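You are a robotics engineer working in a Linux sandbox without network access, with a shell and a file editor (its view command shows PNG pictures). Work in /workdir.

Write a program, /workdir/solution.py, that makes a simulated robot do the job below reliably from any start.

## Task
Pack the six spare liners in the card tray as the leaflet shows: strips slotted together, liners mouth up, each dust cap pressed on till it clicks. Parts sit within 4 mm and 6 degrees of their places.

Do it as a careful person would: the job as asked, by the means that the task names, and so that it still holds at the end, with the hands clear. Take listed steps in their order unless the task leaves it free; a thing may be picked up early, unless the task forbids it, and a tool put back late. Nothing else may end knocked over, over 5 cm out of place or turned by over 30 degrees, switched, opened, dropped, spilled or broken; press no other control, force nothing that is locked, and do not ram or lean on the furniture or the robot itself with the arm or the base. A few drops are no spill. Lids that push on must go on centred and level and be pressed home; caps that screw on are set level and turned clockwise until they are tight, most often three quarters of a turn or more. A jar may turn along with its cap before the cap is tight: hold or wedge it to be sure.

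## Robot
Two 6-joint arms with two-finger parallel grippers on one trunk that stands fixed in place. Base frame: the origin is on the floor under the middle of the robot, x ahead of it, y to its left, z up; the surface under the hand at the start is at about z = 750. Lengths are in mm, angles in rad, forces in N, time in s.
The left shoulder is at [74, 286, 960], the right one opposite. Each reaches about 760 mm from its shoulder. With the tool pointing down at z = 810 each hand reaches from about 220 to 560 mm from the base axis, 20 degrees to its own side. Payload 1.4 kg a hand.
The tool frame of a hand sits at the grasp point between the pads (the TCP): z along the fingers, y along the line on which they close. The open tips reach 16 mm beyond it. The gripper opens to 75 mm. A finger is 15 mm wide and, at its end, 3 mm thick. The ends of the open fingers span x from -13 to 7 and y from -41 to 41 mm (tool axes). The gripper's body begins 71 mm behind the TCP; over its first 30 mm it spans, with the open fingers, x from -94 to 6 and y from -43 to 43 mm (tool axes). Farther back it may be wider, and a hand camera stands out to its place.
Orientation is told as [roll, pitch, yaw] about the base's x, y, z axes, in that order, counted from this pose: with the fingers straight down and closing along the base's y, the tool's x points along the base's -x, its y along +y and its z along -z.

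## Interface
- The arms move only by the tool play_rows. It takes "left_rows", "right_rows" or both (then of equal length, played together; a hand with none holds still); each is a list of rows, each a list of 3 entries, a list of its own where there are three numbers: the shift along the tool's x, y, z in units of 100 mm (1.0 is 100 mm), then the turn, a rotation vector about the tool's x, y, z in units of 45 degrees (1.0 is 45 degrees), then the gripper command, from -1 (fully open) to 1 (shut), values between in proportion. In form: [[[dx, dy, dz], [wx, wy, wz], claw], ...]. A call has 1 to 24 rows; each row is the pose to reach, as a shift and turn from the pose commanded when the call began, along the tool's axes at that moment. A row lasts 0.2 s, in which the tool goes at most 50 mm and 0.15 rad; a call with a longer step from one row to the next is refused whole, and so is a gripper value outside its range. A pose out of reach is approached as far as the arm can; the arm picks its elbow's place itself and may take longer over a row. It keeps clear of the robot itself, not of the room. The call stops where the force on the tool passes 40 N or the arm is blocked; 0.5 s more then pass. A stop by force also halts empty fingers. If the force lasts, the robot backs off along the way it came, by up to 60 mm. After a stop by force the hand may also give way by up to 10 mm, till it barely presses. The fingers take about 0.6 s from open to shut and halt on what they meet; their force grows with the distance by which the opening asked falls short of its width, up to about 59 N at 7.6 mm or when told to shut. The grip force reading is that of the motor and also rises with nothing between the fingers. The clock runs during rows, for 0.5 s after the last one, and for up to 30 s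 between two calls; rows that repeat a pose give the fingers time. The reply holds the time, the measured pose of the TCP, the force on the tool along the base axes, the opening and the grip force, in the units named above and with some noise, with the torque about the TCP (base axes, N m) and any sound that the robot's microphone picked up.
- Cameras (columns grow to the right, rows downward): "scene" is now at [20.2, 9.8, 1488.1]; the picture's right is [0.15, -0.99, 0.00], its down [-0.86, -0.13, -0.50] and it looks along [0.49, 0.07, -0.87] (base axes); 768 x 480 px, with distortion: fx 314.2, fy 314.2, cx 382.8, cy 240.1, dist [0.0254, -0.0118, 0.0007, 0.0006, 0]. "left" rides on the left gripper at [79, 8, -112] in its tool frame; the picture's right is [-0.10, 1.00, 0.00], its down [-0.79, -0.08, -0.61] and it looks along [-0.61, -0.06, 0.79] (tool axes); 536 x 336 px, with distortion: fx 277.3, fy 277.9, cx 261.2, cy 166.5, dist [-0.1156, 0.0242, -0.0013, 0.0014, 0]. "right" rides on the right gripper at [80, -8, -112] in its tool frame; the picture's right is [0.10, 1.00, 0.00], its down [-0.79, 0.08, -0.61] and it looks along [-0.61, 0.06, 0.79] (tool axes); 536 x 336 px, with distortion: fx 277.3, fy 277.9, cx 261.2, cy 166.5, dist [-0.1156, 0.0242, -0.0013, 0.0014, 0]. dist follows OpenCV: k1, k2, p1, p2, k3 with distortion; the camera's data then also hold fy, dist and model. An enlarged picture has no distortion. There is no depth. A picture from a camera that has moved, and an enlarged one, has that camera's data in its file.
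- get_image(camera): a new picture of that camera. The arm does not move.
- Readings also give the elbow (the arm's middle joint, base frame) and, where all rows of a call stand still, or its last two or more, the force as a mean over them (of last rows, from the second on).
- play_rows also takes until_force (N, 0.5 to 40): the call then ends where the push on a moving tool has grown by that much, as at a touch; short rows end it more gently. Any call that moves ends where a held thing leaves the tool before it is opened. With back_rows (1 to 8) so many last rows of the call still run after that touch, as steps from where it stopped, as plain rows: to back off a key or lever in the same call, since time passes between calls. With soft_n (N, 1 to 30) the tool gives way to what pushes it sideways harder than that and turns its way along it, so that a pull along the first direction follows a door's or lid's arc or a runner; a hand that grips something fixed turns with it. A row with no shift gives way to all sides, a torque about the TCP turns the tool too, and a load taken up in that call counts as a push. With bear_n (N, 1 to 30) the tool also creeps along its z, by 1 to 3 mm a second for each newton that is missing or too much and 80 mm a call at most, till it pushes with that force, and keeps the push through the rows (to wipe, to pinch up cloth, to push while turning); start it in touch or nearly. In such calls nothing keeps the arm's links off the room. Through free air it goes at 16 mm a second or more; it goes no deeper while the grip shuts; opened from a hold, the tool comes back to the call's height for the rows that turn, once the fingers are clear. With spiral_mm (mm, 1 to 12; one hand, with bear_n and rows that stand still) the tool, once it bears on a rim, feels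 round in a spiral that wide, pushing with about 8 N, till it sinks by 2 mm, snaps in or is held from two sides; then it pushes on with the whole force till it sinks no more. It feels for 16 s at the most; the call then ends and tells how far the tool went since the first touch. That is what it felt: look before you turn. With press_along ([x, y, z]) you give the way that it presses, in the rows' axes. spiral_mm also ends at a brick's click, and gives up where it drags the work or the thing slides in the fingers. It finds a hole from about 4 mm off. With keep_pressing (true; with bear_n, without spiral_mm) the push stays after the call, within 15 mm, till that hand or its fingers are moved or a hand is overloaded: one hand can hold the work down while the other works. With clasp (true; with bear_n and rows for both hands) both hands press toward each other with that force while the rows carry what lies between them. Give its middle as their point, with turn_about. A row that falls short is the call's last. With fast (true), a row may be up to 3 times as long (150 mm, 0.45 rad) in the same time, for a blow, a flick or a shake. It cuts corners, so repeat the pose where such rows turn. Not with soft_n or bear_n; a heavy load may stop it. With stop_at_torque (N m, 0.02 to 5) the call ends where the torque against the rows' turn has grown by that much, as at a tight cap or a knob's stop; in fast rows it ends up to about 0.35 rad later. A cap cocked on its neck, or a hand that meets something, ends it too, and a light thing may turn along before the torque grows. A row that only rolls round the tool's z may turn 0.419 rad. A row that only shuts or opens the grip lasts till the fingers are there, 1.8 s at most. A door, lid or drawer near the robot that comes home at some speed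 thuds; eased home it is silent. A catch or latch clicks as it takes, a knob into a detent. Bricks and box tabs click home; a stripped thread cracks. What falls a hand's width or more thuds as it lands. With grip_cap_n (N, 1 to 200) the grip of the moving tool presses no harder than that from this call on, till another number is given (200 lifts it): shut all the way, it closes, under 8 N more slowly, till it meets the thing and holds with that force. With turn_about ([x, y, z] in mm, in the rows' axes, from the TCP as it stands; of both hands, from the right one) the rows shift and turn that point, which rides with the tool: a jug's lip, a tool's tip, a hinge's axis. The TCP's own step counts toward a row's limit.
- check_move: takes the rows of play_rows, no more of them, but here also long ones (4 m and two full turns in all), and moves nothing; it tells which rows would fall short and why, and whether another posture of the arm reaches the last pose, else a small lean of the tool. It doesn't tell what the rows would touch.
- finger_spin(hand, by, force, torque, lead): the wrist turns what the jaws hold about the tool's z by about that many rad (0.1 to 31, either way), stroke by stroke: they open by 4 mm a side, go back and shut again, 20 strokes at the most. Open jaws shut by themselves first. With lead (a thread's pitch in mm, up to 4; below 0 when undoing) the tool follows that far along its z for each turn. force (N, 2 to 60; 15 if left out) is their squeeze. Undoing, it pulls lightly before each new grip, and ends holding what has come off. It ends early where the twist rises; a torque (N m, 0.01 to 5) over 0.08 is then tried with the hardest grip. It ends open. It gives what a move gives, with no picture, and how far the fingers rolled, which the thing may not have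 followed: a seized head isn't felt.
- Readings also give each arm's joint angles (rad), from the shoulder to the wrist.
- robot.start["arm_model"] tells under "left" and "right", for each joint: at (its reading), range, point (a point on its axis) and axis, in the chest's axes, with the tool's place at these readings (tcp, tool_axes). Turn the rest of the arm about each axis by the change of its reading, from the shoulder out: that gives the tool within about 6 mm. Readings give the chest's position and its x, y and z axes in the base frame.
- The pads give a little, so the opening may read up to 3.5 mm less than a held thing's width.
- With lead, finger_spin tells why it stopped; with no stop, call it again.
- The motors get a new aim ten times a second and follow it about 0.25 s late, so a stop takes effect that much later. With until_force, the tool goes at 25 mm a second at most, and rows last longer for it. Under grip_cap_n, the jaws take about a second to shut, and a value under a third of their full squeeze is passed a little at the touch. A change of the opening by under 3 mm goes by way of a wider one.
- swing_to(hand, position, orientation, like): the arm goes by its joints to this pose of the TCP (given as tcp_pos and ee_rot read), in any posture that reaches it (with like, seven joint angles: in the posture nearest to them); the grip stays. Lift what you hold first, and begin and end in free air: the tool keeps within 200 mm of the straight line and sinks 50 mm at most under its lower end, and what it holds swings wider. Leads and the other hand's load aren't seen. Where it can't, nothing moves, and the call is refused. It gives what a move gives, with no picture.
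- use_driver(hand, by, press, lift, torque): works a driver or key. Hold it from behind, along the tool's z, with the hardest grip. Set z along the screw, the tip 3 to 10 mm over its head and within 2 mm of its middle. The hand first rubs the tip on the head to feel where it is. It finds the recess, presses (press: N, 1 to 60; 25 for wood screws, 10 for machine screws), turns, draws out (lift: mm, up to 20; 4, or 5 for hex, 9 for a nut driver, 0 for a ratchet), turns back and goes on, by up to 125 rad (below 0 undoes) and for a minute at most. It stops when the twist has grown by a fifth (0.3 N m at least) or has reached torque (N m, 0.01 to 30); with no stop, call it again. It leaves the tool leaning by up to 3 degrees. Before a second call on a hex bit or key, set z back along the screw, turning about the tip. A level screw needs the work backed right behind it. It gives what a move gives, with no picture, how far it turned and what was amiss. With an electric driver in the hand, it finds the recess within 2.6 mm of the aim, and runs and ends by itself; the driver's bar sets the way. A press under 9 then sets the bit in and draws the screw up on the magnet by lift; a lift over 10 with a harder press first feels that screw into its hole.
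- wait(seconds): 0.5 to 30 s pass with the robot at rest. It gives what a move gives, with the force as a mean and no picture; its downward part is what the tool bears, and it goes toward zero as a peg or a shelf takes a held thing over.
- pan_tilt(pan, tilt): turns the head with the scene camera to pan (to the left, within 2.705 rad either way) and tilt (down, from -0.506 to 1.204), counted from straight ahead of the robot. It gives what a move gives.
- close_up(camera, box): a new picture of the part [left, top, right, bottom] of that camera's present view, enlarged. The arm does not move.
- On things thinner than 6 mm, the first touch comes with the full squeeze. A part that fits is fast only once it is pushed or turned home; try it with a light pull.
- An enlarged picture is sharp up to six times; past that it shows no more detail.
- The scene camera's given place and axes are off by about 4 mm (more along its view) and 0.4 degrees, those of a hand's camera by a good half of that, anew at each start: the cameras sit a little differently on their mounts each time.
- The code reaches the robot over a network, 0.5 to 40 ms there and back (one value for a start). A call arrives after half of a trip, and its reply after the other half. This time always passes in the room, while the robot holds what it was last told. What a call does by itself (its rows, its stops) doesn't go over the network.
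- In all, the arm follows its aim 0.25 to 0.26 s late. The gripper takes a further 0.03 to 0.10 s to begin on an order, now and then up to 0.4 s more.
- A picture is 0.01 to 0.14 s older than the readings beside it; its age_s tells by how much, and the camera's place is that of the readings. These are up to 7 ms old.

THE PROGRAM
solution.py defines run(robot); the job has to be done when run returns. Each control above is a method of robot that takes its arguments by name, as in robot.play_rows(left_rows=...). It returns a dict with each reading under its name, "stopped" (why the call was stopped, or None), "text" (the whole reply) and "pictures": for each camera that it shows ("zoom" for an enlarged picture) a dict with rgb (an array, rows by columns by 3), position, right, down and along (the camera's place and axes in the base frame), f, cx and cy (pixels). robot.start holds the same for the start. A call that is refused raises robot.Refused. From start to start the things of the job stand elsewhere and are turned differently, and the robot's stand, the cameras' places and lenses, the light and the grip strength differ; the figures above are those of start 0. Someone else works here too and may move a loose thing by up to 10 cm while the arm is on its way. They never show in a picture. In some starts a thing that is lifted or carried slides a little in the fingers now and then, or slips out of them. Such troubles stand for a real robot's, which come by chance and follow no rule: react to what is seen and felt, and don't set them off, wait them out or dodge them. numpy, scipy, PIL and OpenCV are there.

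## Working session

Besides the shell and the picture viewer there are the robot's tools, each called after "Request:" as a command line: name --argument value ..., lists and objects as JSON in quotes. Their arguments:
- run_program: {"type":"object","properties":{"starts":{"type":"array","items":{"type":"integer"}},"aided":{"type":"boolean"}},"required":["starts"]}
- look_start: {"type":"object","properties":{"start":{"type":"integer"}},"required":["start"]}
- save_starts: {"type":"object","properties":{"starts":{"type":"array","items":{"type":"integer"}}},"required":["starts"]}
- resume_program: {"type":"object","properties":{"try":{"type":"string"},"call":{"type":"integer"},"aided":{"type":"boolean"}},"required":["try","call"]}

Start 0 reads:
time: 0.0
left_tcp_pos: [267.6, 61.2, 982.0]
left_ee_rot: [-0.007, -0.012, -0.006]
left_force: [0.4, 0.6, 0.2]
left_ft_torque: [0.03, 0.04, 0.01]
left_gripper_width: 75.0
left_finger_force: 0.0
left_joint angles: [0.761, 0.274, 0.0, 1.501, 1.353, 1.574, 0.756]
left_elbow: [125.8, 237.1, 1213.9]
right_tcp_pos: [232.4, -497.7, 981.0]
right_ee_rot: [-0.014, 0.01, -0.007]
right_force: [0.2, -0.3, -0.5]
right_ft_torque: [0.0, 0.02, -0.03]
right_gripper_width: 75.0
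right_finger_force: 0.1
right_joint angles: [-0.731, 0.079, 0.0, 1.742, 1.321, 1.587, -0.726]
right_elbow: [90.0, -327.0, 1223.1]
chest position: [-0.1, 0.0, 960.1]
chest axes: [[1.0, -0.0002, 0.0], [0.0002, 1.0, 0.0], [0.0, 0.0, 1.0]]
head pan, tilt: [0.147, 1.052]
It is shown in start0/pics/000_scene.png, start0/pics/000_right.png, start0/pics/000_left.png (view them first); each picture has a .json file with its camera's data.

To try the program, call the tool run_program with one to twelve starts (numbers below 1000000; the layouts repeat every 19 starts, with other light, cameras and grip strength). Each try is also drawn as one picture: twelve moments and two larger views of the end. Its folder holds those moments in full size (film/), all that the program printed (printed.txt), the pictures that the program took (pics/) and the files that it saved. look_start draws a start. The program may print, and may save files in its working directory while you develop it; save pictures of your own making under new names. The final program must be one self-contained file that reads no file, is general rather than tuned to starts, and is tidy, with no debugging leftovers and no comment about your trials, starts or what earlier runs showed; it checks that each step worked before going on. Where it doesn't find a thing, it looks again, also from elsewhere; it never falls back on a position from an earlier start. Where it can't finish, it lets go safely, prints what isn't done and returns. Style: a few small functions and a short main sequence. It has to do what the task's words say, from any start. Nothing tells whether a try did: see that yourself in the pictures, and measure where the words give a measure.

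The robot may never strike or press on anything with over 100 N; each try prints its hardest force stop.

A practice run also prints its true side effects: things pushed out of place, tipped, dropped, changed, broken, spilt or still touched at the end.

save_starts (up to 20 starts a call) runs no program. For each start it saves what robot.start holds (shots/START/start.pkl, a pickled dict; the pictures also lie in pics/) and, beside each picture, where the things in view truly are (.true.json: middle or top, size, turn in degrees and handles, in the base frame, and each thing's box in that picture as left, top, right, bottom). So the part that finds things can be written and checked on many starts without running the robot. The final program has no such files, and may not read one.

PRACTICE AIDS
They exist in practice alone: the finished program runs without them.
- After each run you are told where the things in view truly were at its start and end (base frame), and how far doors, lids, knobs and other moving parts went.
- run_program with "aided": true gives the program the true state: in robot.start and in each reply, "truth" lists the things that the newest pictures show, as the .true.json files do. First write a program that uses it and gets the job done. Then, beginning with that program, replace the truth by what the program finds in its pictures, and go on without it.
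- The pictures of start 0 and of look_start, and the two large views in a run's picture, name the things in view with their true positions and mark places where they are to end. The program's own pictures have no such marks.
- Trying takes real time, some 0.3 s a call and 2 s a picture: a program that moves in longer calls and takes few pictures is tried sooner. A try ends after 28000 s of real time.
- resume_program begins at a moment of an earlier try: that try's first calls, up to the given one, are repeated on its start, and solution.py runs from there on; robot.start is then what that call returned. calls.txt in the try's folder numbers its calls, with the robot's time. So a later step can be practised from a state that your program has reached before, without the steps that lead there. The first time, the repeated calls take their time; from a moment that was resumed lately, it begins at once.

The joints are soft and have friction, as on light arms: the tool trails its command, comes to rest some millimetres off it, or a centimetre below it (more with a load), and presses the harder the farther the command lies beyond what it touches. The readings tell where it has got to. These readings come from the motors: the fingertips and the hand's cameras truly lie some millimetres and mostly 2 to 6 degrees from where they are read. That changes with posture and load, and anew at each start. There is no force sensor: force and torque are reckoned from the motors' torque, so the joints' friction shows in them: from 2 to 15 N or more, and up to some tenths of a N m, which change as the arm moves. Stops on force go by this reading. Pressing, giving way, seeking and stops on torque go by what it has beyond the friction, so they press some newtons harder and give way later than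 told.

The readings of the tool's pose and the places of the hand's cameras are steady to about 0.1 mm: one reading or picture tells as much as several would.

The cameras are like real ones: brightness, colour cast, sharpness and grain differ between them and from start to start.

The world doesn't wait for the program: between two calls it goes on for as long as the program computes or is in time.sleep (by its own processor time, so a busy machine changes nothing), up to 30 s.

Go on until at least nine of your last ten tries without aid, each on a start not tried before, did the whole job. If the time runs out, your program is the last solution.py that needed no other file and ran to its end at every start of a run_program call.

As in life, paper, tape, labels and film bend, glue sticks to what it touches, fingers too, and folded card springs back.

```bash
cd /workdir; ls -laR . | head -60; cat start0/pics/*.json; nproc; free -g; python3 --version
```

```text
.:
total 16
drwxr-xr-x  4 agent agent 4096 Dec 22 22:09 .
drwxr-xr-x 22 root  root  4096 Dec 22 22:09 ..
drwxr-xr-x  2 agent agent 4096 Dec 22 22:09 pics
drwxr-xr-x  3 agent agent 4096 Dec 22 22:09 start0

./pics:
total 8
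drwxr-xr-x 2 agent agent 4096 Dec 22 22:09 .
drwxr-xr-x 4 agent agent 4096 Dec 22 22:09 ..

./start0:
total 12
drwxr-xr-x 3 agent agent 4096 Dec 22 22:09 .
drwxr-xr-x 4 agent agent 4096 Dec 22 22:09 ..
drwxr-xr-x 2 agent agent 4096 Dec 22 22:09 pics

./start0/pics:
total 1100
drwxr-xr-x 2 agent agent   4096 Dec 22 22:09 .
drwxr-xr-x 3 agent agent   4096 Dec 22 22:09 ..
-rw-r--r-- 1 agent agent    274 Jan  1  1970 000_left.json
-rw-r--r-- 1 agent agent 253667 Jan  1  1970 000_left.png
-rw-r--r-- 1 agent agent    276 Jan  1  1970 000_right.json
-rw-r--r-- 1 agent agent 287236 Jan  1  1970 000_right.png
-rw-r--r-- 1 agent agent    270 Jan  1  1970 000_scene.json
-rw-r--r-- 1 agent agent 560960 Jan  1  1970 000_scene.png
{"position": [186.8, 71.7, 1092.5], "right": [0.1031, 0.9946, -0.0084], "down": [0.779, -0.0755, 0.6225], "along": [0.6185, -0.0707, -0.7826], "f": 277.3, "cx": 261.2, "cy": 166.5, "fy": 277.9, "dist": [-0.1156, 0.0242, -0.0013, 0.0014, 0], "model": "radial", "age_s": 0.02}{"position": [153.9, -502.0, 1094.5], "right": [-0.0906, 0.9958, -0.0148], "down": [0.7933, 0.0811, 0.6033], "along": [0.602, 0.0429, -0.7973], "f": 277.3, "cx": 261.2, "cy": 166.5, "fy": 277.9, "dist": [-0.1156, 0.0242, -0.0013, 0.0014, 0], "model": "radial", "age_s": 0.022}{"position": [20.2, 9.8, 1488.1], "right": [0.1454, -0.9894, 0.0], "down": [-0.8593, -0.1263, -0.4956], "along": [0.4903, 0.0721, -0.8686], "f": 314.2, "cx": 382.8, "cy": 240.1, "fy": 314.2, "dist": [0.0254, -0.0118, 0.0007, 0.0006, 0], "model": "radial", "age_s": 0.04}2
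               total        used        free      shared  buff/cache   available
Mem:               3           0           3           0           0           3
Swap:              0           0           0
Python 3.13.15
```

View /workdir/start0/pics/000_scene.png

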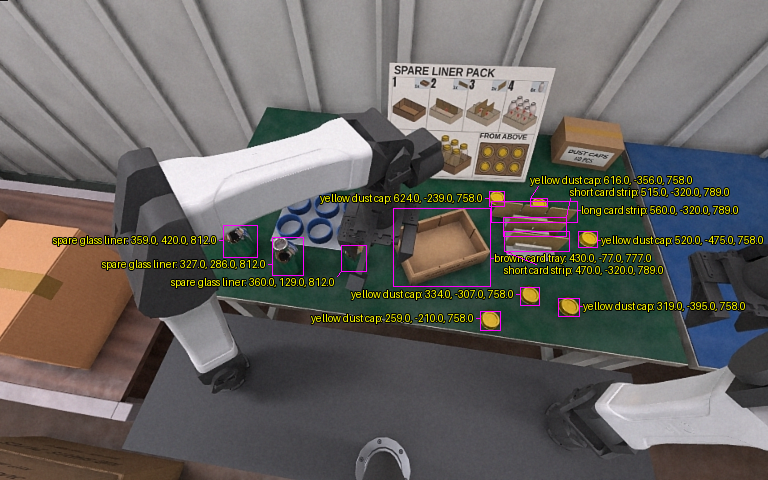

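View /workdir/start0/pics/000_right.png

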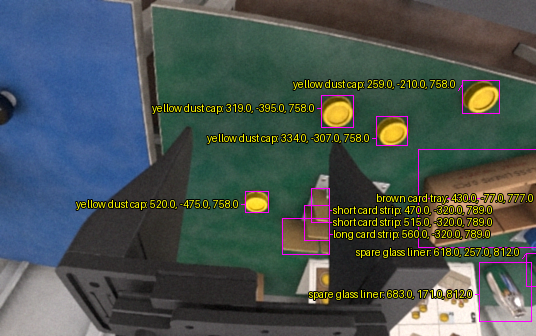

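View /workdir/start0/pics/000_left.png

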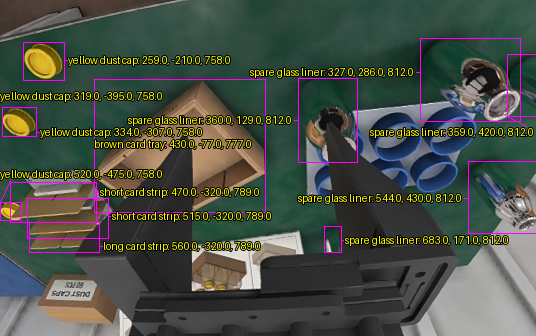

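Request:
save_starts --starts '[0,1,2,3,4,5,6,7,8,9,10,11,12,13,14,15,16,17,18]'

```text
shots/0: start.pkl, pics/000_scene.true.json, pics/000_right.true.json, pics/000_left.true.json
shots/1: start.pkl, pics/000_scene.true.json, pics/000_right.true.json, pics/000_left.true.json
shots/2: start.pkl, pics/000_scene.true.json, pics/000_right.true.json, pics/000_left.true.json
shots/3: start.pkl, pics/000_scene.true.json, pics/000_right.true.json, pics/000_left.true.json
shots/4: start.pkl, pics/000_scene.true.json, pics/000_right.true.json, pics/000_left.true.json
shots/5: start.pkl, pics/000_scene.true.json, pics/000_right.true.json, pics/000_left.true.json
shots/6: start.pkl, pics/000_scene.true.json, pics/000_right.true.json, pics/000_left.true.json
shots/7: start.pkl, pics/000_scene.true.json, pics/000_right.true.json, pics/000_left.true.json
shots/8: start.pkl, pics/000_scene.true.json, pics/000_right.true.json, pics/000_left.true.json
shots/9: start.pkl, pics/000_scene.true.json, pics/000_right.true.json, pics/000_left.true.json
shots/10: start.pkl, pics/000_scene.true.json, pics/000_right.true.json, pics/000_left.true.json
shots/11: start.pkl, pics/000_scene.true.json, pics/000_right.true.json, pics/000_left.true.json
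shots/12: start.pkl, pics/000_scene.true.json, pics/000_right.true.json, pics/000_left.true.json
shots/13: start.pkl, pics/000_scene.true.json, pics/000_right.true.json, pics/000_left.true.json
shots/14: start.pkl, pics/000_scene.true.json, pics/000_right.true.json, pics/000_left.true.json
shots/15: start.pkl, pics/000_scene.true.json, pics/000_right.true.json, pics/000_left.true.json
shots/16: start.pkl, pics/000_scene.true.json, pics/000_right.true.json, pics/000_left.true.json
shots/17: start.pkl, pics/000_scene.true.json, pics/000_right.true.json, pics/000_left.true.json
shots/18: start.pkl, pics/000_scene.true.json, pics/000_right.true.json, pics/000_left.true.json
```

```bash
cd /workdir; ls -R shots | head -40; cat shots/0/pics/*scene*.true.json; pip list 2>/dev/null
```

```text
shots:
0
1
10
11
12
13
14
15
16
17
18
2
3
4
5
6
7
8
9

shots/0:
pics
start.pkl

shots/0/pics:
000_left.json
000_left.png
000_left.true.json
000_right.json
000_right.png
000_right.true.json
000_scene.json
000_scene.png
000_scene.true.json

shots/1:
pics
start.pkl

{"time_s": 0.0, "things": [{"name": "brown card tray", "centre": [430.0, -77.0, 777.0], "size": [208.0, 143.0, 54.0], "yaw": -62.0, "tilt": 0, "foot_top_z": [750.0, 804.0], "box": [393, 208, 490, 286]}, {"name": "long card strip", "centre": [560.0, -320.0, 789.0], "size": [200.0, 3.0, 66.0], "yaw": -90.0, "tilt": 0, "foot_top_z": [756.0, 822.0], "box": [491, 201, 577, 222]}, {"name": "short card strip", "centre": [470.0, -320.0, 789.0], "size": [135.0, 3.0, 66.0], "yaw": -90.0, "tilt": 0, "foot_top_z": [756.0, 822.0], "box": [504, 231, 569, 251]}, {"name": "short card strip", "centre": [515.0, -320.0, 789.0], "size": [135.0, 3.0, 66.0], "yaw": -90.0, "tilt": 0, "foot_top_z": [756.0, 822.0], "box": [503, 217, 566, 236]}, {"name":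 "spare glass liner", "centre": [683.0, 171.0, 812.0], "size": [57.0, 57.0, 125.0], "yaw": 131.0, "tilt": 0, "foot_top_z": [750.0, 875.0]}, {"name": "spare glass liner", "centre": [544.0, 430.0, 812.0], "size": [57.0, 57.0, 125.0], "yaw": -168.0, "tilt": 0, "foot_top_z": [750.0, 875.0]}, {"name": "spare glass liner", "centre": [360.0, 129.0, 812.0], "size": [57.0, 57.0, 125.0], "yaw": 77.0, "tilt": 0, "foot_top_z": [750.0, 875.0], "box": [341, 245, 366, 271]}, {"name": "spare glass liner", "centre": [618.0, 257.0, 812.0], "size": [57.0, 57.0, 125.0], "yaw": -85.0, "tilt": 0, "foot_top_z": [750.0, 875.0]}, {"name": "spare glass liner", "centre": [359.0, 420.0, 812.0], "size": [57.0, 57.0, 125.0], "yaw": -69.0, "tilt": 0, "foot_top_z": [750.0, 875.0], "box": [223, 225, 257, 257]}, {"name": "spare glass liner", "centre": [327.0, 286.0, 812.0], "size": [57.0, 57.0, 125.0], "yaw": -132.0, "tilt": 0, "foot_top_z": [750.0, 875.0], "box": [272, 237, 303, 275]}, {"name": "yellow dust cap", "centre": [520.0, -475.0, 758.0], "size": [40.0, 39.0, 15.0], "yaw": 81.0, "tilt": 0, "foot_top_z": [750.0, 765.0], "box": [578, 231, 597, 247]}, {"name": "yellow dust cap", "centre": [616.0, -356.0, 758.0], "size": [40.0, 39.0, 15.0], "yaw": -84.0, "tilt": 0, "foot_top_z": [750.0, 765.0], "box": [530, 198, 547, 206]}, {"name": "yellow dust cap", "centre": [624.0, -239.0, 758.0], "size": [40.0, 39.0, 15.0], "yaw": 176.0, "tilt": 0, "foot_top_z": [750.0, 765.0], "box": [489, 191, 504, 206]}, {"name": "yellow dust cap", "centre": [319.0, -395.0, 758.0], "size": [40.0, 39.0, 15.0], "yaw": -61.0, "tilt": 0, "foot_top_z": [750.0, 765.0], "box": [558, 298, 579, 316]}, {"name": "yellow dust cap", "centre": [334.0, -307.0, 758.0], "size": [40.0, 39.0, 15.0], "yaw": -24.0, "tilt": 0, "foot_top_z": [750.0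, 765.0], "box": [520, 287, 539, 305]}, {"name": "yellow dust cap", "centre": [259.0, -210.0, 758.0], "size": [40.0, 39.0, 15.0], "yaw": -65.0, "tilt": 0, "foot_top_z": [750.0, 765.0], "box": [480, 311, 500, 330]}]}
```

```bash
cd /workdir; cat > /tmp/a.py <<'E'
import pickle, json, numpy as np
s=pickle.load(open('shots/0/start.pkl','rb'))
for k,v in s.items():
    if k=='pictures':
        for c,p in v.items(): print(c,{a:(b.shape if a=='rgb' else b) for a,b in p.items()})
    else: print(k,':',v)
for i in range(19):
    t=json.load(open(f'shots/{i}/pics/000_scene.true.json'))['things']
    s=pickle.load(open(f'shots/{i}/start.pkl','rb'))
    print(i, s['left_tcp_pos'], s['right_tcp_pos'], s.get('chest position'))
    for n in sorted(set(x['name'] for x in t)):
        xs=[x for x in t if x['name']==n]
        print('   ',n,xs[0]['size'],xs[0]['foot_top_z'],[(int(x['centre'][0]),int(x['centre'][1]))+((int(x['yaw']),) if 'card' in n else ())+((x['tilt'],) if x['tilt'] else ()) for x in xs])
E
python3 /tmp/a.py; python3 -c "
import cv2, scipy, numpy, PIL; print(cv2.__version__, scipy.__version__, numpy.__version__, PIL.__version__)"; python3 -c "import torch"; python3 -c "import matplotlib"; which gcc g++ cc
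```

```text
stopped : None
text : time: 0.0
left_tcp_pos: [267.6, 61.2, 982.0]
left_ee_rot: [-0.007, -0.012, -0.006]
left_force: [0.4, 0.6, 0.2]
left_ft_torque: [0.03, 0.04, 0.01]
left_gripper_width: 75.0
left_finger_force: 0.0
left_joint angles: [0.761, 0.274, 0.0, 1.501, 1.353, 1.574, 0.756]
left_elbow: [125.8, 237.1, 1213.9]
right_tcp_pos: [232.4, -497.7, 981.0]
right_ee_rot: [-0.014, 0.01, -0.007]
right_force: [0.2, -0.3, -0.5]
right_ft_torque: [0.0, 0.02, -0.03]
right_gripper_width: 75.0
right_finger_force: 0.1
right_joint angles: [-0.731, 0.079, 0.0, 1.742, 1.321, 1.587, -0.726]
right_elbow: [90.0, -327.0, 1223.1]
chest position: [-0.1, 0.0, 960.1]
chest axes: [[1.0, -0.0002, 0.0], [0.0002, 1.0, 0.0], [0.0, 0.0, 1.0]]
head pan, tilt: [0.147, 1.052]
time : 0.0
left_tcp_pos : [267.6, 61.2, 982.0]
left_ee_rot : [-0.007, -0.012, -0.006]
left_force : [0.4, 0.6, 0.2]
left_ft_torque : [0.03, 0.04, 0.01]
left_gripper_width : 75.0
left_finger_force : 0.0
left_joint angles : [0.761, 0.274, 0.0, 1.501, 1.353, 1.574, 0.756]
left_elbow : [125.8, 237.1, 1213.9]
right_tcp_pos : [232.4, -497.7, 981.0]
right_ee_rot : [-0.014, 0.01, -0.007]
right_force : [0.2, -0.3, -0.5]
right_ft_torque : [0.0, 0.02, -0.03]
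right_gripper_width : 75.0
right_finger_force : 0.1
right_joint angles : [-0.731, 0.079, 0.0, 1.742, 1.321, 1.587, -0.726]
right_elbow : [90.0, -327.0, 1223.1]
chest position : [-0.1, 0.0, 960.1]
chest axes : [[1.0, -0.0002, 0.0], [0.0002, 1.0, 0.0], [0.0, 0.0, 1.0]]
head pan, tilt : [0.147, 1.052]
scene {'position': array([  20.2,    9.8, 1488.1]), 'right': array([ 0.1454, -0.9894,  0.    ]), 'down': array([-0.8593, -0.1263, -0.4956]), 'along': array([ 0.4903,  0.0721, -0.8686]), 'f': 314.2, 'cx': 382.8, 'cy': 240.1, 'fy': 314.2, 'dist': array([ 0.0254, -0.0118,  0.0007,  0.0006,  0.    ]), 'model': 'radial', 'age_s': 0.04, 'rgb': (480, 768, 3)}
right {'position': array([ 153.9, -502. , 1094.5]), 'right': array([-0.0906,  0.9958, -0.0148]), 'down': array([0.7933, 0.0811, 0.6033]), 'along': array([ 0.602 ,  0.0429, -0.7973]), 'f': 277.3, 'cx': 261.2, 'cy': 166.5, 'fy': 277.9, 'dist': array([-0.1156,  0.0242, -0.0013,  0.0014,  0.    ]), 'model': 'radial', 'age_s': 0.022, 'rgb': (336, 536, 3)}
left {'position': array([ 186.8,   71.7, 1092.5]), 'right': array([ 0.1031,  0.9946, -0.0084]), 'down': array([ 0.779 , -0.0755,  0.6225]), 'along': array([ 0.6185, -0.0707, -0.7826]), 'f': 277.3, 'cx': 261.2, 'cy': 166.5, 'fy': 277.9, 'dist': array([-0.1156,  0.0242, -0.0013,  0.0014,  0.    ]), 'model': 'radial', 'age_s': 0.02, 'rgb': (336, 536, 3)}
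arm_model : {'left': {'at': [0.76114, 0.27489, 0.0, 1.50151, 1.35211, 1.57429, 0.75555], 'range': [[-2.58309, 3.01942], [-1.53589, 2.05949], [0.0, 0.0], [0.03491, 3.05433], [-1.53589, 1.53589], [0.03491, 3.10669], [-2.05949, 2.05949]], 'point': [[60.0, 300.0, -40.9], [74.5, 286.2, 0.0], [74.5, 286.2, 0.0], [126.3, 236.8, 254.1], [308.9, 62.9, 262.8], [338.2, 35.0, 189.4], [310.0, 62.0, 153.5]], 'axis': [[0.0, 0.0, -1.0], [0.6898, 0.724, 0.0], [0.0, 0.0, 0.0], [0.6898, 0.724, 0.0], [0.6898, 0.724, 0.0], [0.724, -0.6897, 0.0132], [-0.0119, 0.0066, 0.9999]], 'slides': [False, False, False, False, False, False, False], 'tcp': [267.6, 61.4, 22.0], 'tool_axes': [[-0.9999, 0.0056, -0.0119], [0.0056, 1.0, -0.0065], [0.0119, -0.0066, -0.9999]]}, 'right': {'at': [-0.73217, 0.07854, 0.0, 1.74131, 1.32052, 1.58703, -0.72518], 'range': [[-2.58309, 3.01942], [-1.53589, 2.05949], [0.0, 0.0], [0.03491, 3.05433], [-1.53589, 1.53589], [0.03491, 3.10669], [-2.05949, 2.05949]], 'point': [[60.0, -300.0, -40.9], [74.9, -313.4, 0.0], [74.9, -313.4, 0.0], [90.3, -327.2, 263.2], [277.9, -495.8, 261.0], [307.3, -522.3, 187.0], [277.6, -496.3, 151.7]], 'axis': [[0.0, 0.0, 1.0], [0.6684, 0.7438, 0.0], [0.0, 0.0, 0.0], [0.6684, 0.7438, 0.0], [0.6684, 0.7438, 0.0], [-0.7438, 0.6684, -0.0014], [-0.0098, -0.013, -0.9999]], 'slides': [False, False, False, False, False, False, False], 'tcp': [232.3, -497.7, 21.1], 'tool_axes': [[-0.9999, 0.007, 0.0097], [0.0068, 0.9999, -0.0131], [-0.0098, -0.013, -0.9999]]}}
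0 [267.6, 61.2, 982.0] [232.4, -497.7, 981.0] [-0.1, 0.0, 960.1]
    brown card tray [208.0, 143.0, 54.0] [750.0, 804.0] [(430, -77, -62)]
    long card strip [200.0, 3.0, 66.0] [756.0, 822.0] [(560, -320, -90)]
    short card strip [135.0, 3.0, 66.0] [756.0, 822.0] [(470, -320, -90), (515, -320, -90)]
    spare glass liner [57.0, 57.0, 125.0] [750.0, 875.0] [(683, 171), (544, 430), (360, 129), (618, 257), (359, 420), (327, 286)]
    yellow dust cap [40.0, 39.0, 15.0] [750.0, 765.0] [(520, -475), (616, -356), (624, -239), (319, -395), (334, -307), (259, -210)]
1 [299.7, 145.6, 981.4] [260.1, -82.5, 1018.1] [0.1, 0.0, 960.1]
    brown card tray [208.0, 143.0, 54.0] [750.0, 804.0] [(491, 127, -94)]
    long card strip [200.0, 3.0, 66.0] [756.0, 822.0] [(610, -170, -90)]
    short card strip [135.0, 3.0, 66.0] [756.0, 822.0] [(520, -170, -90), (565, -170, -90)]
    spare glass liner [57.0, 57.0, 125.0] [750.0, 875.0] [(334, 475), (350, 207), (625, 174), (481, 581), (681, 335), (383, 329)]
    yellow dust cap [40.0, 39.0, 15.0] [750.0, 765.0] [(556, -36), (350, 115), (438, -349), (617, 94), (332, -188), (351, -62)]
2 [302.7, 141.6, 982.4] [273.3, -450.4, 979.6] [0.0, 0.1, 959.9]
    brown card tray [208.0, 143.0, 54.0] [750.0, 804.0] [(544, 88, -100)]
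    long card strip [200.0, 3.0, 66.0] [756.0, 822.0] [(610, -170, -90)]
    short card strip [135.0, 3.0, 66.0] [756.0, 822.0] [(520, -170, -90), (565, -170, -90)]
    spare glass liner [57.0, 57.0, 125.0] [750.0, 875.0] [(337, 311), (633, 370), (368, 141), (532, 546), (367, 413), (375, 225, 90)]
    yellow dust cap [40.0, 39.0, 15.0] [750.0, 765.0] [(352, 0), (368, -231), (363, -74), (506, -284), (688, -217), (305, -152)]
3 [262.2, 73.2, 981.7] [299.4, -144.7, 980.8] [-0.1, -0.1, 959.9]
    brown card tray [208.0, 143.0, 54.0] [750.0, 804.0] [(446, 33, -89)]
    long card strip [200.0, 3.0, 66.0] [756.0, 822.0] [(560, -220, -90)]
    short card strip [135.0, 3.0, 66.0] [756.0, 822.0] [(470, -220, -90), (515, -220, -90)]
    spare glass liner [57.0, 57.0, 125.0] [750.0, 875.0] [(290, 510), (291, 37), (302, 342), (318, 224), (698, 388), (586, 70)]
    yellow dust cap [40.0, 39.0, 15.0] [750.0, 765.0] [(267, -46), (447, -374), (333, -240), (594, -74), (307, -124), (316, -307)]
4 [255.7, 472.3, 979.9] [301.2, -140.1, 981.5] [0.0, -0.1, 959.9]
    brown card tray [208.0, 143.0, 54.0] [750.0, 804.0] [(511, 54, 7)]
    long card strip [200.0, 3.0, 66.0] [756.0, 822.0] [(660, -120, -90)]
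    short card strip [135.0, 3.0, 66.0] [756.0, 822.0] [(570, -120, -90), (615, -120, -90)]
    spare glass liner [57.0, 57.0, 125.0] [750.0, 875.0] [(399, 220), (394, 302), (534, 358), (717, 403), (654, 239), (431, 389)]
    yellow dust cap [40.0, 39.0, 15.0] [750.0, 765.0] [(703, 87), (451, -90), (469, -309), (522, 186), (425, -155), (546, -247)]
5 [312.7, 126.2, 982.0] [252.4, -479.3, 980.2] [-0.1, -0.0, 959.9]
    brown card tray [208.0, 143.0, 54.0] [750.0, 804.0] [(457, 80, 79)]
    long card strip [200.0, 3.0, 66.0] [756.0, 822.0] [(560, -220, -90)]
    short card strip [135.0, 3.0, 66.0] [756.0, 822.0] [(470, -220, -90), (515, -220, -90)]
    spare glass liner [57.0, 57.0, 125.0] [750.0, 875.0] [(328, 435), (301, 162), (279, 77), (296, 247), (625, 369), (630, 248, 48)]
    yellow dust cap [40.0, 39.0, 15.0] [750.0, 765.0] [(407, -108), (392, -353), (274, -243), (540, -389), (338, -107), (351, -231)]
6 [262.1, 76.9, 981.5] [242.7, -484.7, 1006.8] [0.0, 0.0, 960.1]
    brown card tray [208.0, 143.0, 54.0] [750.0, 804.0] [(412, 41, -155)]
    long card strip [200.0, 3.0, 66.0] [756.0, 822.0] [(560, -270, -90)]
    short card strip [135.0, 3.0, 66.0] [756.0, 822.0] [(470, -270, -90), (515, -270, -90)]
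    spare glass liner [57.0, 57.0, 125.0] [750.0, 875.0] [(306, 250), (434, 290), (338, 390), (526, 495), (693, 351), (599, 14)]
    yellow dust cap [40.0, 39.0, 15.0] [750.0, 765.0] [(350, -266), (324, -110), (307, -361), (342, -194), (519, -149), (702, -223)]
7 [264.1, 70.3, 1001.8] [297.9, -153.6, 1029.7] [0.2, -0.0, 960.0]
    brown card tray [208.0, 143.0, 54.0] [750.0, 804.0] [(445, 60, -90)]
    long card strip [200.0, 3.0, 66.0] [756.0, 822.0] [(560, -220, -90)]
    short card strip [135.0, 3.0, 66.0] [756.0, 822.0] [(470, -220, -90), (515, -220, -90)]
    spare glass liner [57.0, 57.0, 125.0] [750.0, 875.0] [(632, 429), (470, 532), (309, 179), (313, 297), (574, 104), (624, 149, 90)]
    yellow dust cap [40.0, 39.0, 15.0] [750.0, 765.0] [(414, -101), (276, -204), (362, -215), (308, -93), (305, 85), (365, -364)]
8 [274.3, 447.1, 980.1] [338.1, -205.3, 982.3] [-0.0, 0.0, 960.0]
    brown card tray [208.0, 143.0, 54.0] [750.0, 804.0] [(410, 13, 90)]
    long card strip [200.0, 3.0, 66.0] [756.0, 822.0] [(610, -220, -90)]
    short card strip [135.0, 3.0, 66.0] [756.0, 822.0] [(520, -220, -90), (565, -220, -90)]
    spare glass liner [57.0, 57.0, 125.0] [750.0, 875.0] [(353, 362), (565, 89), (423, 167), (382, 273), (401, 508), (720, 402)]
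    yellow dust cap [40.0, 39.0, 15.0] [750.0, 765.0] [(433, -138), (529, -103), (435, -403), (548, -13), (712, -196), (325, -200)]
9 [337.8, 207.3, 981.7] [268.6, -41.6, 982.7] [0.1, 0.0, 960.2]
    brown card tray [208.0, 143.0, 54.0] [750.0, 804.0] [(371, 138, 90)]
    leaflet [420.0, 193.0, 265.0] [750.0, 1015.0] [(730, 110)]
    long card strip [200.0, 3.0, 66.0] [756.0, 822.0] [(510, -170, -90)]
    short card strip [135.0, 3.0, 66.0] [756.0, 822.0] [(420, -170, -90), (465, -170, -90)]
    spare glass liner [57.0, 57.0, 125.0] [750.0, 875.0] [(264, 376), (246, 163), (641, 453), (466, 390), (466, 308)]
    yellow dust cap [40.0, 39.0, 15.0] [750.0, 765.0] [(325, -156), (467, -15), (348, -38), (534, 102), (323, -278), (557, 25)]
10 [267.4, 200.4, 981.3] [272.4, -38.9, 982.4] [0.0, -0.0, 960.0]
    brown card tray [208.0, 143.0, 54.0] [750.0, 804.0] [(383, 145, -178)]
    long card strip [200.0, 3.0, 66.0] [756.0, 822.0] [(560, -120, -90)]
    short card strip [135.0, 3.0, 66.0] [756.0, 822.0] [(470, -120, -90), (515, -120, -90)]
    spare glass liner [57.0, 57.0, 125.0] [750.0, 875.0] [(386, 609), (289, 367), (432, 250, 41), (585, 508), (322, 493), (550, 216, 90)]
    yellow dust cap [40.0, 39.0, 15.0] [750.0, 765.0] [(334, 277), (372, -22), (441, -4), (529, 83), (349, -163), (343, -259)]
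11 [277.8, 182.1, 1021.2] [295.6, -410.0, 979.3] [-0.0, -0.1, 959.9]
    brown card tray [208.0, 143.0, 54.0] [750.0, 804.0] [(477, 127, -2)]
    long card strip [200.0, 3.0, 66.0] [756.0, 822.0] [(560, -170, -90)]
    short card strip [135.0, 3.0, 66.0] [756.0, 822.0] [(470, -170, -90), (515, -170, -90)]
    spare glass liner [57.0, 57.0, 125.0] [750.0, 875.0] [(315, 305), (434, 390), (514, 590), (609, 526), (309, 192), (638, 325, 59)]
    yellow dust cap [40.0, 39.0, 15.0] [750.0, 765.0] [(490, -20), (322, -256), (310, 84), (289, -103), (424, -33), (653, -194)]
12 [278.2, 438.6, 979.3] [322.8, -227.4, 1013.9] [-0.1, 0.1, 960.0]
    brown card tray [208.0, 143.0, 54.0] [750.0, 804.0] [(479, 26, 82)]
    long card strip [200.0, 3.0, 66.0] [756.0, 822.0] [(610, -270, -90)]
    short card strip [135.0, 3.0, 66.0] [756.0, 822.0] [(520, -270, -90), (565, -270, -90)]
    spare glass liner [57.0, 57.0, 125.0] [750.0, 875.0] [(363, 362), (661, 121), (311, 91), (598, 472), (356, 197), (700, 255, 90)]
    yellow dust cap [40.0, 39.0, 15.0] [750.0, 765.0] [(549, -157), (330, -209), (440, -205), (324, -41), (464, -453), (502, -386)]
13 [261.1, 76.9, 1020.9] [298.0, -148.0, 982.8] [0.0, -0.1, 960.1]
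    brown card tray [208.0, 143.0, 54.0] [750.0, 804.0] [(322, 21, 174)]
    long card strip [200.0, 3.0, 66.0] [756.0, 822.0] [(510, -220, -90)]
    short card strip [135.0, 3.0, 66.0] [756.0, 822.0] [(420, -220, -90), (465, -220, -90)]
    spare glass liner [57.0, 57.0, 125.0] [750.0, 875.0] [(281, 164), (485, 542), (292, 312), (553, 312), (592, 438), (506, 115)]
    yellow dust cap [40.0, 39.0, 15.0] [750.0, 765.0] [(267, -301), (480, -78), (386, -113), (350, -415), (343, -328), (229, -209)]
14 [291.5, 168.9, 981.8] [278.5, -436.7, 978.5] [-0.1, -0.2, 959.9]
    brown card tray [208.0, 143.0, 54.0] [750.0, 804.0] [(453, 74, -174)]
    long card strip [200.0, 3.0, 66.0] [756.0, 822.0] [(610, -120, -90)]
    short card strip [135.0, 3.0, 66.0] [756.0, 822.0] [(520, -120, -90), (565, -120, -90)]
    small red jug [101.0, 72.0, 184.0] [750.0, 934.0] [(381, -789)]
    spare glass liner [57.0, 57.0, 125.0] [750.0, 875.0] [(439, 212), (354, 314), (383, 441), (531, 219), (632, 543)]
    yellow dust cap [40.0, 39.0, 15.0] [750.0, 765.0] [(613, 134), (328, -90), (545, -236), (739, -128), (370, -176), (449, -225)]
15 [323.4, 231.4, 980.8] [296.0, -404.1, 979.3] [0.1, -0.1, 960.1]
    brown card tray [208.0, 143.0, 54.0] [750.0, 804.0] [(445, 110, -90)]
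    long card strip [200.0, 3.0, 66.0] [756.0, 822.0] [(560, -170, -90)]
    short card strip [135.0, 3.0, 66.0] [756.0, 822.0] [(470, -170, -90), (515, -170, -90)]
    spare glass liner [57.0, 57.0, 125.0] [750.0, 875.0] [(441, 617), (608, 251), (301, 268, 90), (677, 507), (320, 406), (698, 392)]
    yellow dust cap [40.0, 39.0, 15.0] [750.0, 765.0] [(421, -64), (319, -181), (315, -30), (357, -294), (573, 19), (271, 158)]
16 [275.3, 12.1, 983.0] [335.7, -329.5, 981.6] [0.0, 0.2, 960.0]
    brown card tray [208.0, 143.0, 54.0] [750.0, 804.0] [(439, -92, 2)]
    long card strip [200.0, 3.0, 66.0] [756.0, 822.0] [(560, -320, -90)]
    short card strip [135.0, 3.0, 66.0] [756.0, 822.0] [(470, -320, -90), (515, -320, -90)]
    spare glass liner [57.0, 57.0, 125.0] [750.0, 875.0] [(603, 73), (454, 408), (304, 185), (621, 354), (317, 338), (455, 36)]
    yellow dust cap [40.0, 39.0, 15.0] [750.0, 765.0] [(481, -463), (331, -210), (267, -177), (305, 64), (291, -69), (347, -498)]
17 [315.0, 242.0, 981.4] [264.9, -72.1, 982.7] [-0.1, -0.2, 960.0]
    brown card tray [208.0, 143.0, 54.0] [750.0, 804.0] [(493, 74, -15)]
    long card strip [200.0, 3.0, 66.0] [756.0, 822.0] [(560, -220, -90)]
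    short card strip [135.0, 3.0, 66.0] [756.0, 822.0] [(470, -220, -90), (515, -220, -90)]
    spare glass liner [57.0, 57.0, 125.0] [750.0, 875.0] [(312, 150), (322, 328), (609, 487), (641, 387), (504, 564, 90), (516, 258)]
    yellow dust cap [40.0, 39.0, 15.0] [750.0, 765.0] [(348, -276), (394, -58), (282, 68), (378, -376), (635, -112), (473, -77)]
18 [340.3, 199.9, 982.4] [284.3, -429.4, 978.8] [-0.0, 0.1, 960.0]
    brown card tray [208.0, 143.0, 54.0] [750.0, 804.0] [(516, 82, -135)]
    long card strip [200.0, 3.0, 66.0] [756.0, 822.0] [(610, -220, -90)]
    short card strip [135.0, 3.0, 66.0] [756.0, 822.0] [(520, -220, -90), (565, -220, -90)]
    spare glass liner [57.0, 57.0, 125.0] [750.0, 875.0] [(529, 546), (678, 458), (484, 258), (357, 416, 90), (338, 182), (344, 344)]
    yellow dust cap [40.0, 39.0, 15.0] [750.0, 765.0] [(305, -165), (406, -142), (523, -80), (327, -31), (364, -245), (353, 65)]
4.12.0 1.16.1 2.3.5 12.3.0Traceback (most recent call last):
  File "<string>", line 1, in <module>
    import torch
ModuleNotFoundError: No module named 'torch'
Traceback (most recent call last):
  File "<string>", line 1, in <module>
    import matplotlib
ModuleNotFoundError: No module named 'matplotlib'
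which: no gcc in (/usr/local/sbin:/usr/local/bin:/usr/sbin:/usr/bin:/sbin:/bin)
which: no g++ in (/usr/local/sbin:/usr/local/bin:/usr/sbin:/usr/bin:/sbin:/bin)
which: no cc in (/usr/local/sbin:/usr/local/bin:/usr/sbin:/usr/bin:/sbin:/bin)
```

```bash
cd /workdir; mkdir -p v; cat > /tmp/a.py <<'E'
import pickle, json, numpy as np, cv2
for g in range(0,19,4):
    ims=[cv2.imread(f'shots/{min(i,18)}/pics/000_scene.png') for i in range(g,g+4)]
    m=np.vstack([np.hstack(ims[:2]),np.hstack(ims[2:])])
    cv2.imwrite(f'v/m{g}.png',m)
E
python3 /tmp/a.py
cat > solution.py <<'E'
import numpy as np, cv2
def run(robot):
    print(robot.start['truth'] if 'truth' in robot.start else None)
    print([a for a in dir(robot)])
    r=robot.swing_to(hand='left',position=[150,560,1050],orientation=[0,0,1.2])
    print(r['text'])
    r=robot.swing_to(hand='right',position=[150,-560,1050],orientation=[0,0,-1.2])
    print(r['text'])
    r=robot.pan_tilt(pan=0.0,tilt=0.95)
    print(r['text'], r.keys())
    r=robot.get_image(camera='scene')
    print(r['text'], r.keys())
    for t in r.get('truth',[]): print(t)
    for box in ([330,80,530,205],[350,90,450,152],[430,90,530,152],[350,140,450,202],[430,140,530,202],[340,220,468,300],[440,210,568,290],[180,180,340,280],[180,240,340,340],[420,290,548,370]):
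        r=robot.close_up(camera='scene',box=box)
        print(r['text'], {k:(v if k!='rgb' else v.shape) for k,v in r['pictures']['zoom'].items()})
E
```

```text
(no output)
```

Request:
run_program --starts '[0]' --aided true

```text
start 0: the program crashed; ended at 0 s after 1 calls; force stops 0; side effects: none; picture: runs/002_start0/film.png
truly, at the start (base frame, mm): brown card tray middle [430.0, -77.0, 777.0], turned -62.0 degrees; long card strip middle [560.0, -320.0, 789.0], turned -90.0 degrees; short card strip middle [470.0, -320.0, 789.0], turned -90.0 degrees; short card strip middle [515.0, -320.0, 789.0], turned -90.0 degrees; spare glass liner middle [683.0, 171.0, 812.0], turned 131.0 degrees; spare glass liner middle [544.0, 430.0, 812.0], turned -168.0 degrees; spare glass liner middle [360.0, 129.0, 812.0], turned 77.0 degrees; spare glass liner middle [618.0, 257.0, 812.0], turned -85.0 degrees; spare glass liner middle [359.0, 420.0, 812.0], turned -69.0 degrees; spare glass liner middle [327.0, 286.0, 812.0], turned -132.0 degrees; yellow dust cap middle [520.0, -475.0, 758.0], turned 81.0 degrees; yellow dust cap middle [616.0, -356.0, 758.0], turned -84.0 degrees; yellow dust cap middle [624.0, -239.0, 758.0], turned 176.0 degrees; yellow dust cap middle [319.0, -395.0, 758.0], turned -61.0 degrees; yellow dust cap middle [334.0, -307.0, 758.0], turned -24.0 degrees; yellow dust cap middle [259.0, -210.0, 758.0], turned -65.0 degrees
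truly, at the end (base frame, mm): brown card tray middle [430.0, -77.0, 777.0], turned -62.0 degrees; long card strip middle [560.0, -320.0, 789.0], turned -90.0 degrees; short card strip middle [470.0, -320.0, 789.0], turned -90.0 degrees; short card strip middle [515.0, -320.0, 789.0], turned -90.0 degrees; spare glass liner middle [683.0, 171.0, 812.0], turned 131.0 degrees; spare glass liner middle [544.0, 430.0, 812.0], turned -168.0 degrees; spare glass liner middle [360.0, 129.0, 812.0], turned 77.0 degrees; spare glass liner middle [618.0, 257.0, 812.0], turned -85.0 degrees; spare glass liner middle [359.0, 420.0, 812.0], turned -69.0 degrees; spare glass liner middle [327.0, 286.0, 812.0], turned -132.0 degrees; yellow dust cap middle [520.0, -475.0, 758.0], turned 81.0 degrees; yellow dust cap middle [616.0, -356.0, 758.0], turned -84.0 degrees; yellow dust cap middle [624.0, -239.0, 758.0], turned 176.0 degrees; yellow dust cap middle [319.0, -395.0, 758.0], turned -61.0 degrees; yellow dust cap middle [334.0, -307.0, 758.0], turned -24.0 degrees; yellow dust cap middle [259.0, -210.0, 758.0], turned -65.0 degrees
entre': [360.0, 129.0, 812.0], 'size': [57.0, 57.0, 125.0], 'yaw': 77.0, 'tilt': 0, 'foot_top_z': [750.0, 875.0]}, {'name': 'spare glass liner', 'centre': [618.0, 257.0, 812.0], 'size': [57.0, 57.0, 125.0], 'yaw': -85.0, 'tilt': 0, 'foot_top_z': [750.0, 875.0]}, {'name': 'spare glass liner', 'centre': [359.0, 420.0, 812.0], 'size': [57.0, 57.0, 125.0], 'yaw': -69.0, 'tilt': 0, 'foot_top_z': [750.0, 875.0]}, {'name': 'spare glass liner', 'centre': [327.0, 286.0, 812.0], 'size': [57.0, 57.0, 125.0], 'yaw': -132.0, 'tilt': 0, 'foot_top_z': [750.0, 875.0]}, {'name': 'yellow dust cap', 'centre': [520.0, -475.0, 758.0], 'size': [40.0, 39.0, 15.0], 'yaw':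 81.0, 'tilt': 0, 'foot_top_z': [750.0, 765.0]}, {'name': 'yellow dust cap', 'centre': [616.0, -356.0, 758.0], 'size': [40.0, 39.0, 15.0], 'yaw': -84.0, 'tilt': 0, 'foot_top_z': [750.0, 765.0]}, {'name': 'yellow dust cap', 'centre': [624.0, -239.0, 758.0], 'size': [40.0, 39.0, 15.0], 'yaw': 176.0, 'tilt': 0, 'foot_top_z': [750.0, 765.0]}, {'name': 'yellow dust cap', 'centre': [319.0, -395.0, 758.0], 'size': [40.0, 39.0, 15.0], 'yaw': -61.0, 'tilt': 0, 'foot_top_z': [750.0, 765.0]}, {'name': 'yellow dust cap', 'centre': [334.0, -307.0, 758.0], 'size': [40.0, 39.0, 15.0], 'yaw': -24.0, 'tilt': 0, 'foot_top_z': [750.0, 765.0]}, {'name': 'yellow dust cap', 'centre': [259.0, -210.0, 758.0], 'size': [40.0, 39.0, 15.0], 'yaw': -65.0, 'tilt': 0, 'foot_top_z': [750.0, 765.0]}]
['Refused', '__class__', '__delattr__', '__dict__', '__dir__', '__doc__', '__eq__', '__firstlineno__', '__format__', '__ge__', '__getattr__', '__getattribute__', '__getstate__', '__gt__', '__hash__', '__init__', '__init_subclass__', '__le__', '__lt__', '__module__', '__ne__', '__new__', '__reduce__', '__reduce_ex__', '__repr__', '__setattr__', '__sizeof__', '__static_attributes__', '__str__', '__subclasshook__', '__weakref__', '_answer', '_n', 'start']
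Traceback (most recent call last):
  File "solution.py", line 5, in run
    r=robot.swing_to(hand='left',position=[150,560,1050],orientation=[0,0,1.2])
Refused: it found no way there; nothing moved
```

View /workdir/v/m0.png

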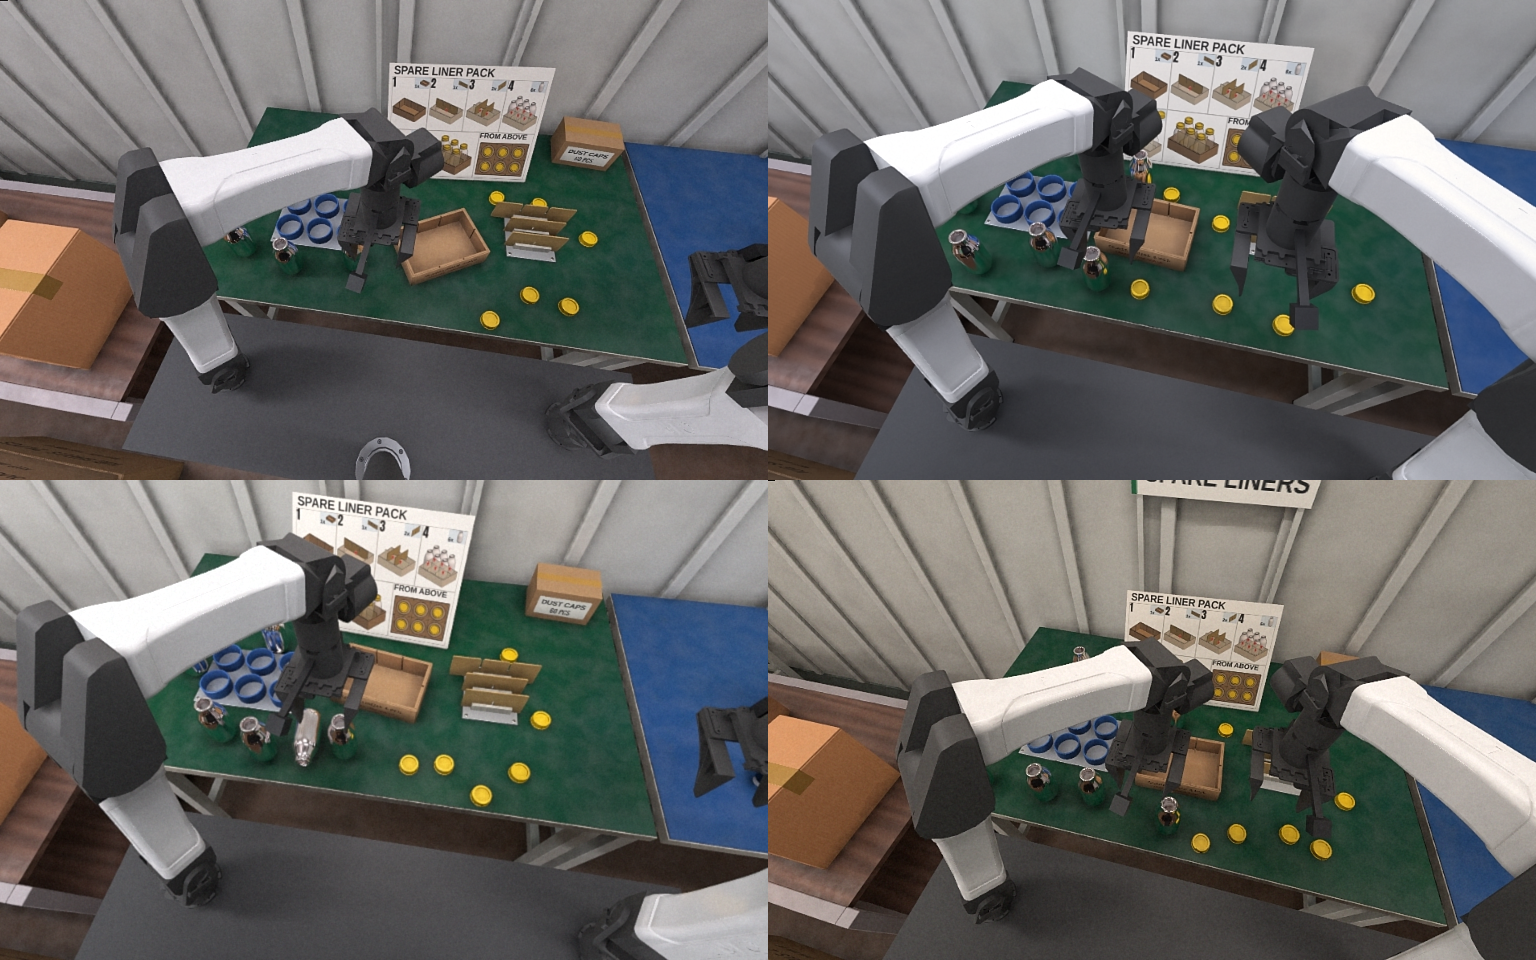

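```bash
cd /workdir; cat > kin.py <<'E'
import numpy as np
from scipy.spatial.transform import Rotation as Rot
DOWN=np.diag([-1.,1,-1])
def rotv(v): return Rot.from_rotvec(v).as_matrix()
def rpy(e): return Rot.from_euler('xyz',e).as_matrix()@DOWN
class Kin:
    def __init__(s,start,side):
        m=start['arm_model'][side]; k=[0,1,3,4,5,6]
        s.at=np.array(m['at'])[k]; s.rng=np.array(m['range'])[k]
        o=np.array(start['chest position'])
        s.pt=np.array(m['point'])[k]+o; s.ax=np.array(m['axis'])[k]; s.ax/=np.linalg.norm(s.ax,axis=1)[:,None]
        s.tcp=np.array(m['tcp'])+o; s.R=Rot.from_matrix(np.array(m['tool_axes']).T).as_matrix()
    def fk(s,q,full=False):
        R=np.eye(3);t=np.zeros(3);P=[];A=[]
        for p,a,d in zip(s.pt,s.ax,q-s.at):
            P.append(R@p+t);A.append(R@a)
            r=rotv(a*d); t=t+R@(p-r@p); R=R@r
        if full: return R@s.tcp+t,R@s.R,np.array(P),np.array(A)
        return R@s.tcp+t,R@s.R
    def ik(s,p,R,q=None):
        q=s.at.copy() if q is None else q.copy()
        for i in range(60):
            pp,RR,P,A=s.fk(q,True)
            e=np.r_[(p-pp)/300,Rot.from_matrix(R@RR.T).as_rotvec()]
            if np.linalg.norm(e)<1e-4: return q
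            J=np.vstack([np.cross(A,pp-P).T/300,A.T])
            d=J.T@np.linalg.solve(J@J.T+1e-4*np.eye(6),e)
            q=np.clip(q+d*min(1,0.5/np.abs(d).max()),s.rng[:,0],s.rng[:,1])
        return None
E
cat > /tmp/a.py <<'E'
import sys; sys.path.insert(0,'/workdir')
from kin import *; import pickle
np.set_printoptions(precision=3,suppress=True,linewidth=150)
s=pickle.load(open('shots/0/start.pkl','rb'))
for side in ('left','right'):
    K=Kin(s,side)
    print(K.fk(K.at), rpy(s[side+'_ee_rot']))
    print(K.fk(np.array([0,0,np.pi/2,0,np.pi/2,0]),True))
    for i in range(1,5):
        s2=pickle.load(open(f'shots/{i}/start.pkl','rb'))
        q=np.array(s2[side+'_joint angles'])[[0,1,3,4,5,6]]
        p,R=K.fk(q); print(p-s2[side+'_tcp_pos'], Rot.from_matrix(R@rpy(s2[side+'_ee_rot']).T).as_rotvec())
K=Kin(s,'left')
for pitch in (30,15,0,-15,-30,-45,-60,-75,-90):
  for z in (760,810,870,950,1000,1050,1100):
    ok=[r for r in range(40,860,20) if K.ik(np.array([60+r,300,z]),rpy([0,np.radians(pitch),0]),np.array([0,.5,1.5,1,1.57,0])) is not None]
    print(pitch,z,(ok[0],ok[-1]) if ok else None,end=' | ')
  print()
E
python3 /tmp/a.py
```

```text
(array([267.5,  61.4, 982.1]), array([[-1.   ,  0.006,  0.012],
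       [ 0.006,  1.   , -0.007],
       [-0.012, -0.007, -1.   ]])) [[-1.     0.006  0.012]
 [ 0.006  1.    -0.007]
 [-0.012 -0.007 -1.   ]]
(array([ 565.208,  299.988, 1240.122]), array([[ 0.,  0.,  1.],
       [-0.,  1., -0.],
       [-1., -0.,  0.]]), array([[  59.9  ,  300.   ,  919.2  ],
       [  79.917,  300.009,  960.1  ],
       [  79.836,  299.975, 1224.089],
       [ 324.907,  300.012, 1284.086],
       [ 398.83 ,  300.018, 1323.581],
       [ 434.217,  299.987, 1284.074]]), array([[ 0.,  0., -1.],
       [ 0.,  1.,  0.],
       [ 0.,  1.,  0.],
       [ 0.,  1.,  0.],
       [-0.,  0.,  1.],
       [-1.,  0., -0.]]))
[-0.259  0.429  0.496] [-0.    -0.001 -0.   ]
[0.481 0.186 0.078] [ 0.  0. -0.]
[0.15  0.185 0.294] [ 0.    -0.     0.002]
[-0.333 -0.072  0.456] [-0.     0.001 -0.   ]
(array([ 232.2, -497.7,  981.2]), array([[-1.   ,  0.007, -0.01 ],
       [ 0.007,  1.   , -0.013],
       [ 0.01 , -0.013, -1.   ]])) [[-1.     0.007 -0.01 ]
 [ 0.007  1.    -0.014]
 [ 0.01  -0.014 -1.   ]]
(array([ 565.249, -299.935, 1240.132]), array([[ 0., -0.,  1.],
       [ 0.,  1.,  0.],
       [-1.,  0.,  0.]]), array([[  59.9  , -300.   ,  919.2  ],
       [  79.939, -300.005,  960.1  ],
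       [  79.903, -299.977, 1224.111],
       [ 324.893, -299.962, 1284.15 ],
       [ 398.941, -300.013, 1323.64 ],
       [ 434.197, -299.95 , 1284.128]]), array([[ 0.,  0.,  1.],
       [-0.,  1.,  0.],
       [-0.,  1.,  0.],
       [-0.,  1.,  0.],
       [ 0.,  0., -1.],
       [ 1.,  0.,  0.]]))
[-0.236  0.368  0.236] [ 0.001 -0.001  0.   ]
[-0.104  0.15   0.365] [ 0.    -0.001  0.001]
[-0.06   0.095  0.342] [-0.001 -0.     0.001]
[-0.061 -0.135 -0.057] [ 0.001 -0.    -0.001]
30 760 (40, 340) | 30 810 (40, 320) | 30 870 (40, 280) | 30 950 (40, 160) | 30 1000 None | 30 1050 None | 30 1100 None | 
15 760 (40, 420) | 15 810 (40, 400) | 15 870 (40, 380) | 15 950 (40, 300) | 15 1000 None | 15 1050 None | 15 1100 None | 
0 760 (60, 480) | 0 810 (40, 480) | 0 870 (40, 460) | 0 950 (40, 400) | 0 1000 (100, 340) | 0 1050 None | 0 1100 None | 
-15 760 (120, 540) | -15 810 (40, 540) | -15 870 (40, 520) | -15 950 (40, 500) | -15 1000 (80, 460) | -15 1050 (120, 400) | -15 1100 None | 
-30 760 (200, 600) | -30 810 (140, 600) | -30 870 (60, 580) | -30 950 (40, 560) | -30 1000 (60, 540) | -30 1050 (80, 500) | -30 1100 (140, 460) | 
-45 760 (260, 660) | -45 810 (240, 660) | -45 870 (140, 660) | -45 950 (80, 620) | -45 1000 (40, 600) | -45 1050 (60, 580) | -45 1100 (80, 540) | 
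-60 760 (320, 720) | -60 810 (300, 720) | -60 870 (260, 700) | -60 950 (160, 700) | -60 1000 (120, 680) | -60 1050 (40, 640) | -60 1100 (40, 620) | 
-75 760 (460, 740) | -75 810 (420, 740) | -75 870 (340, 740) | -75 950 (220, 740) | -75 1000 (200, 720) | -75 1050 (160, 700) | -75 1100 (80, 680) | 
-90 760 (580, 740) | -90 810 (560, 760) | -90 870 (520, 760) | -90 950 (340, 760) | -90 1000 (240, 760) | -90 1050 (220, 740) | -90 1100 (180, 740) | 
```

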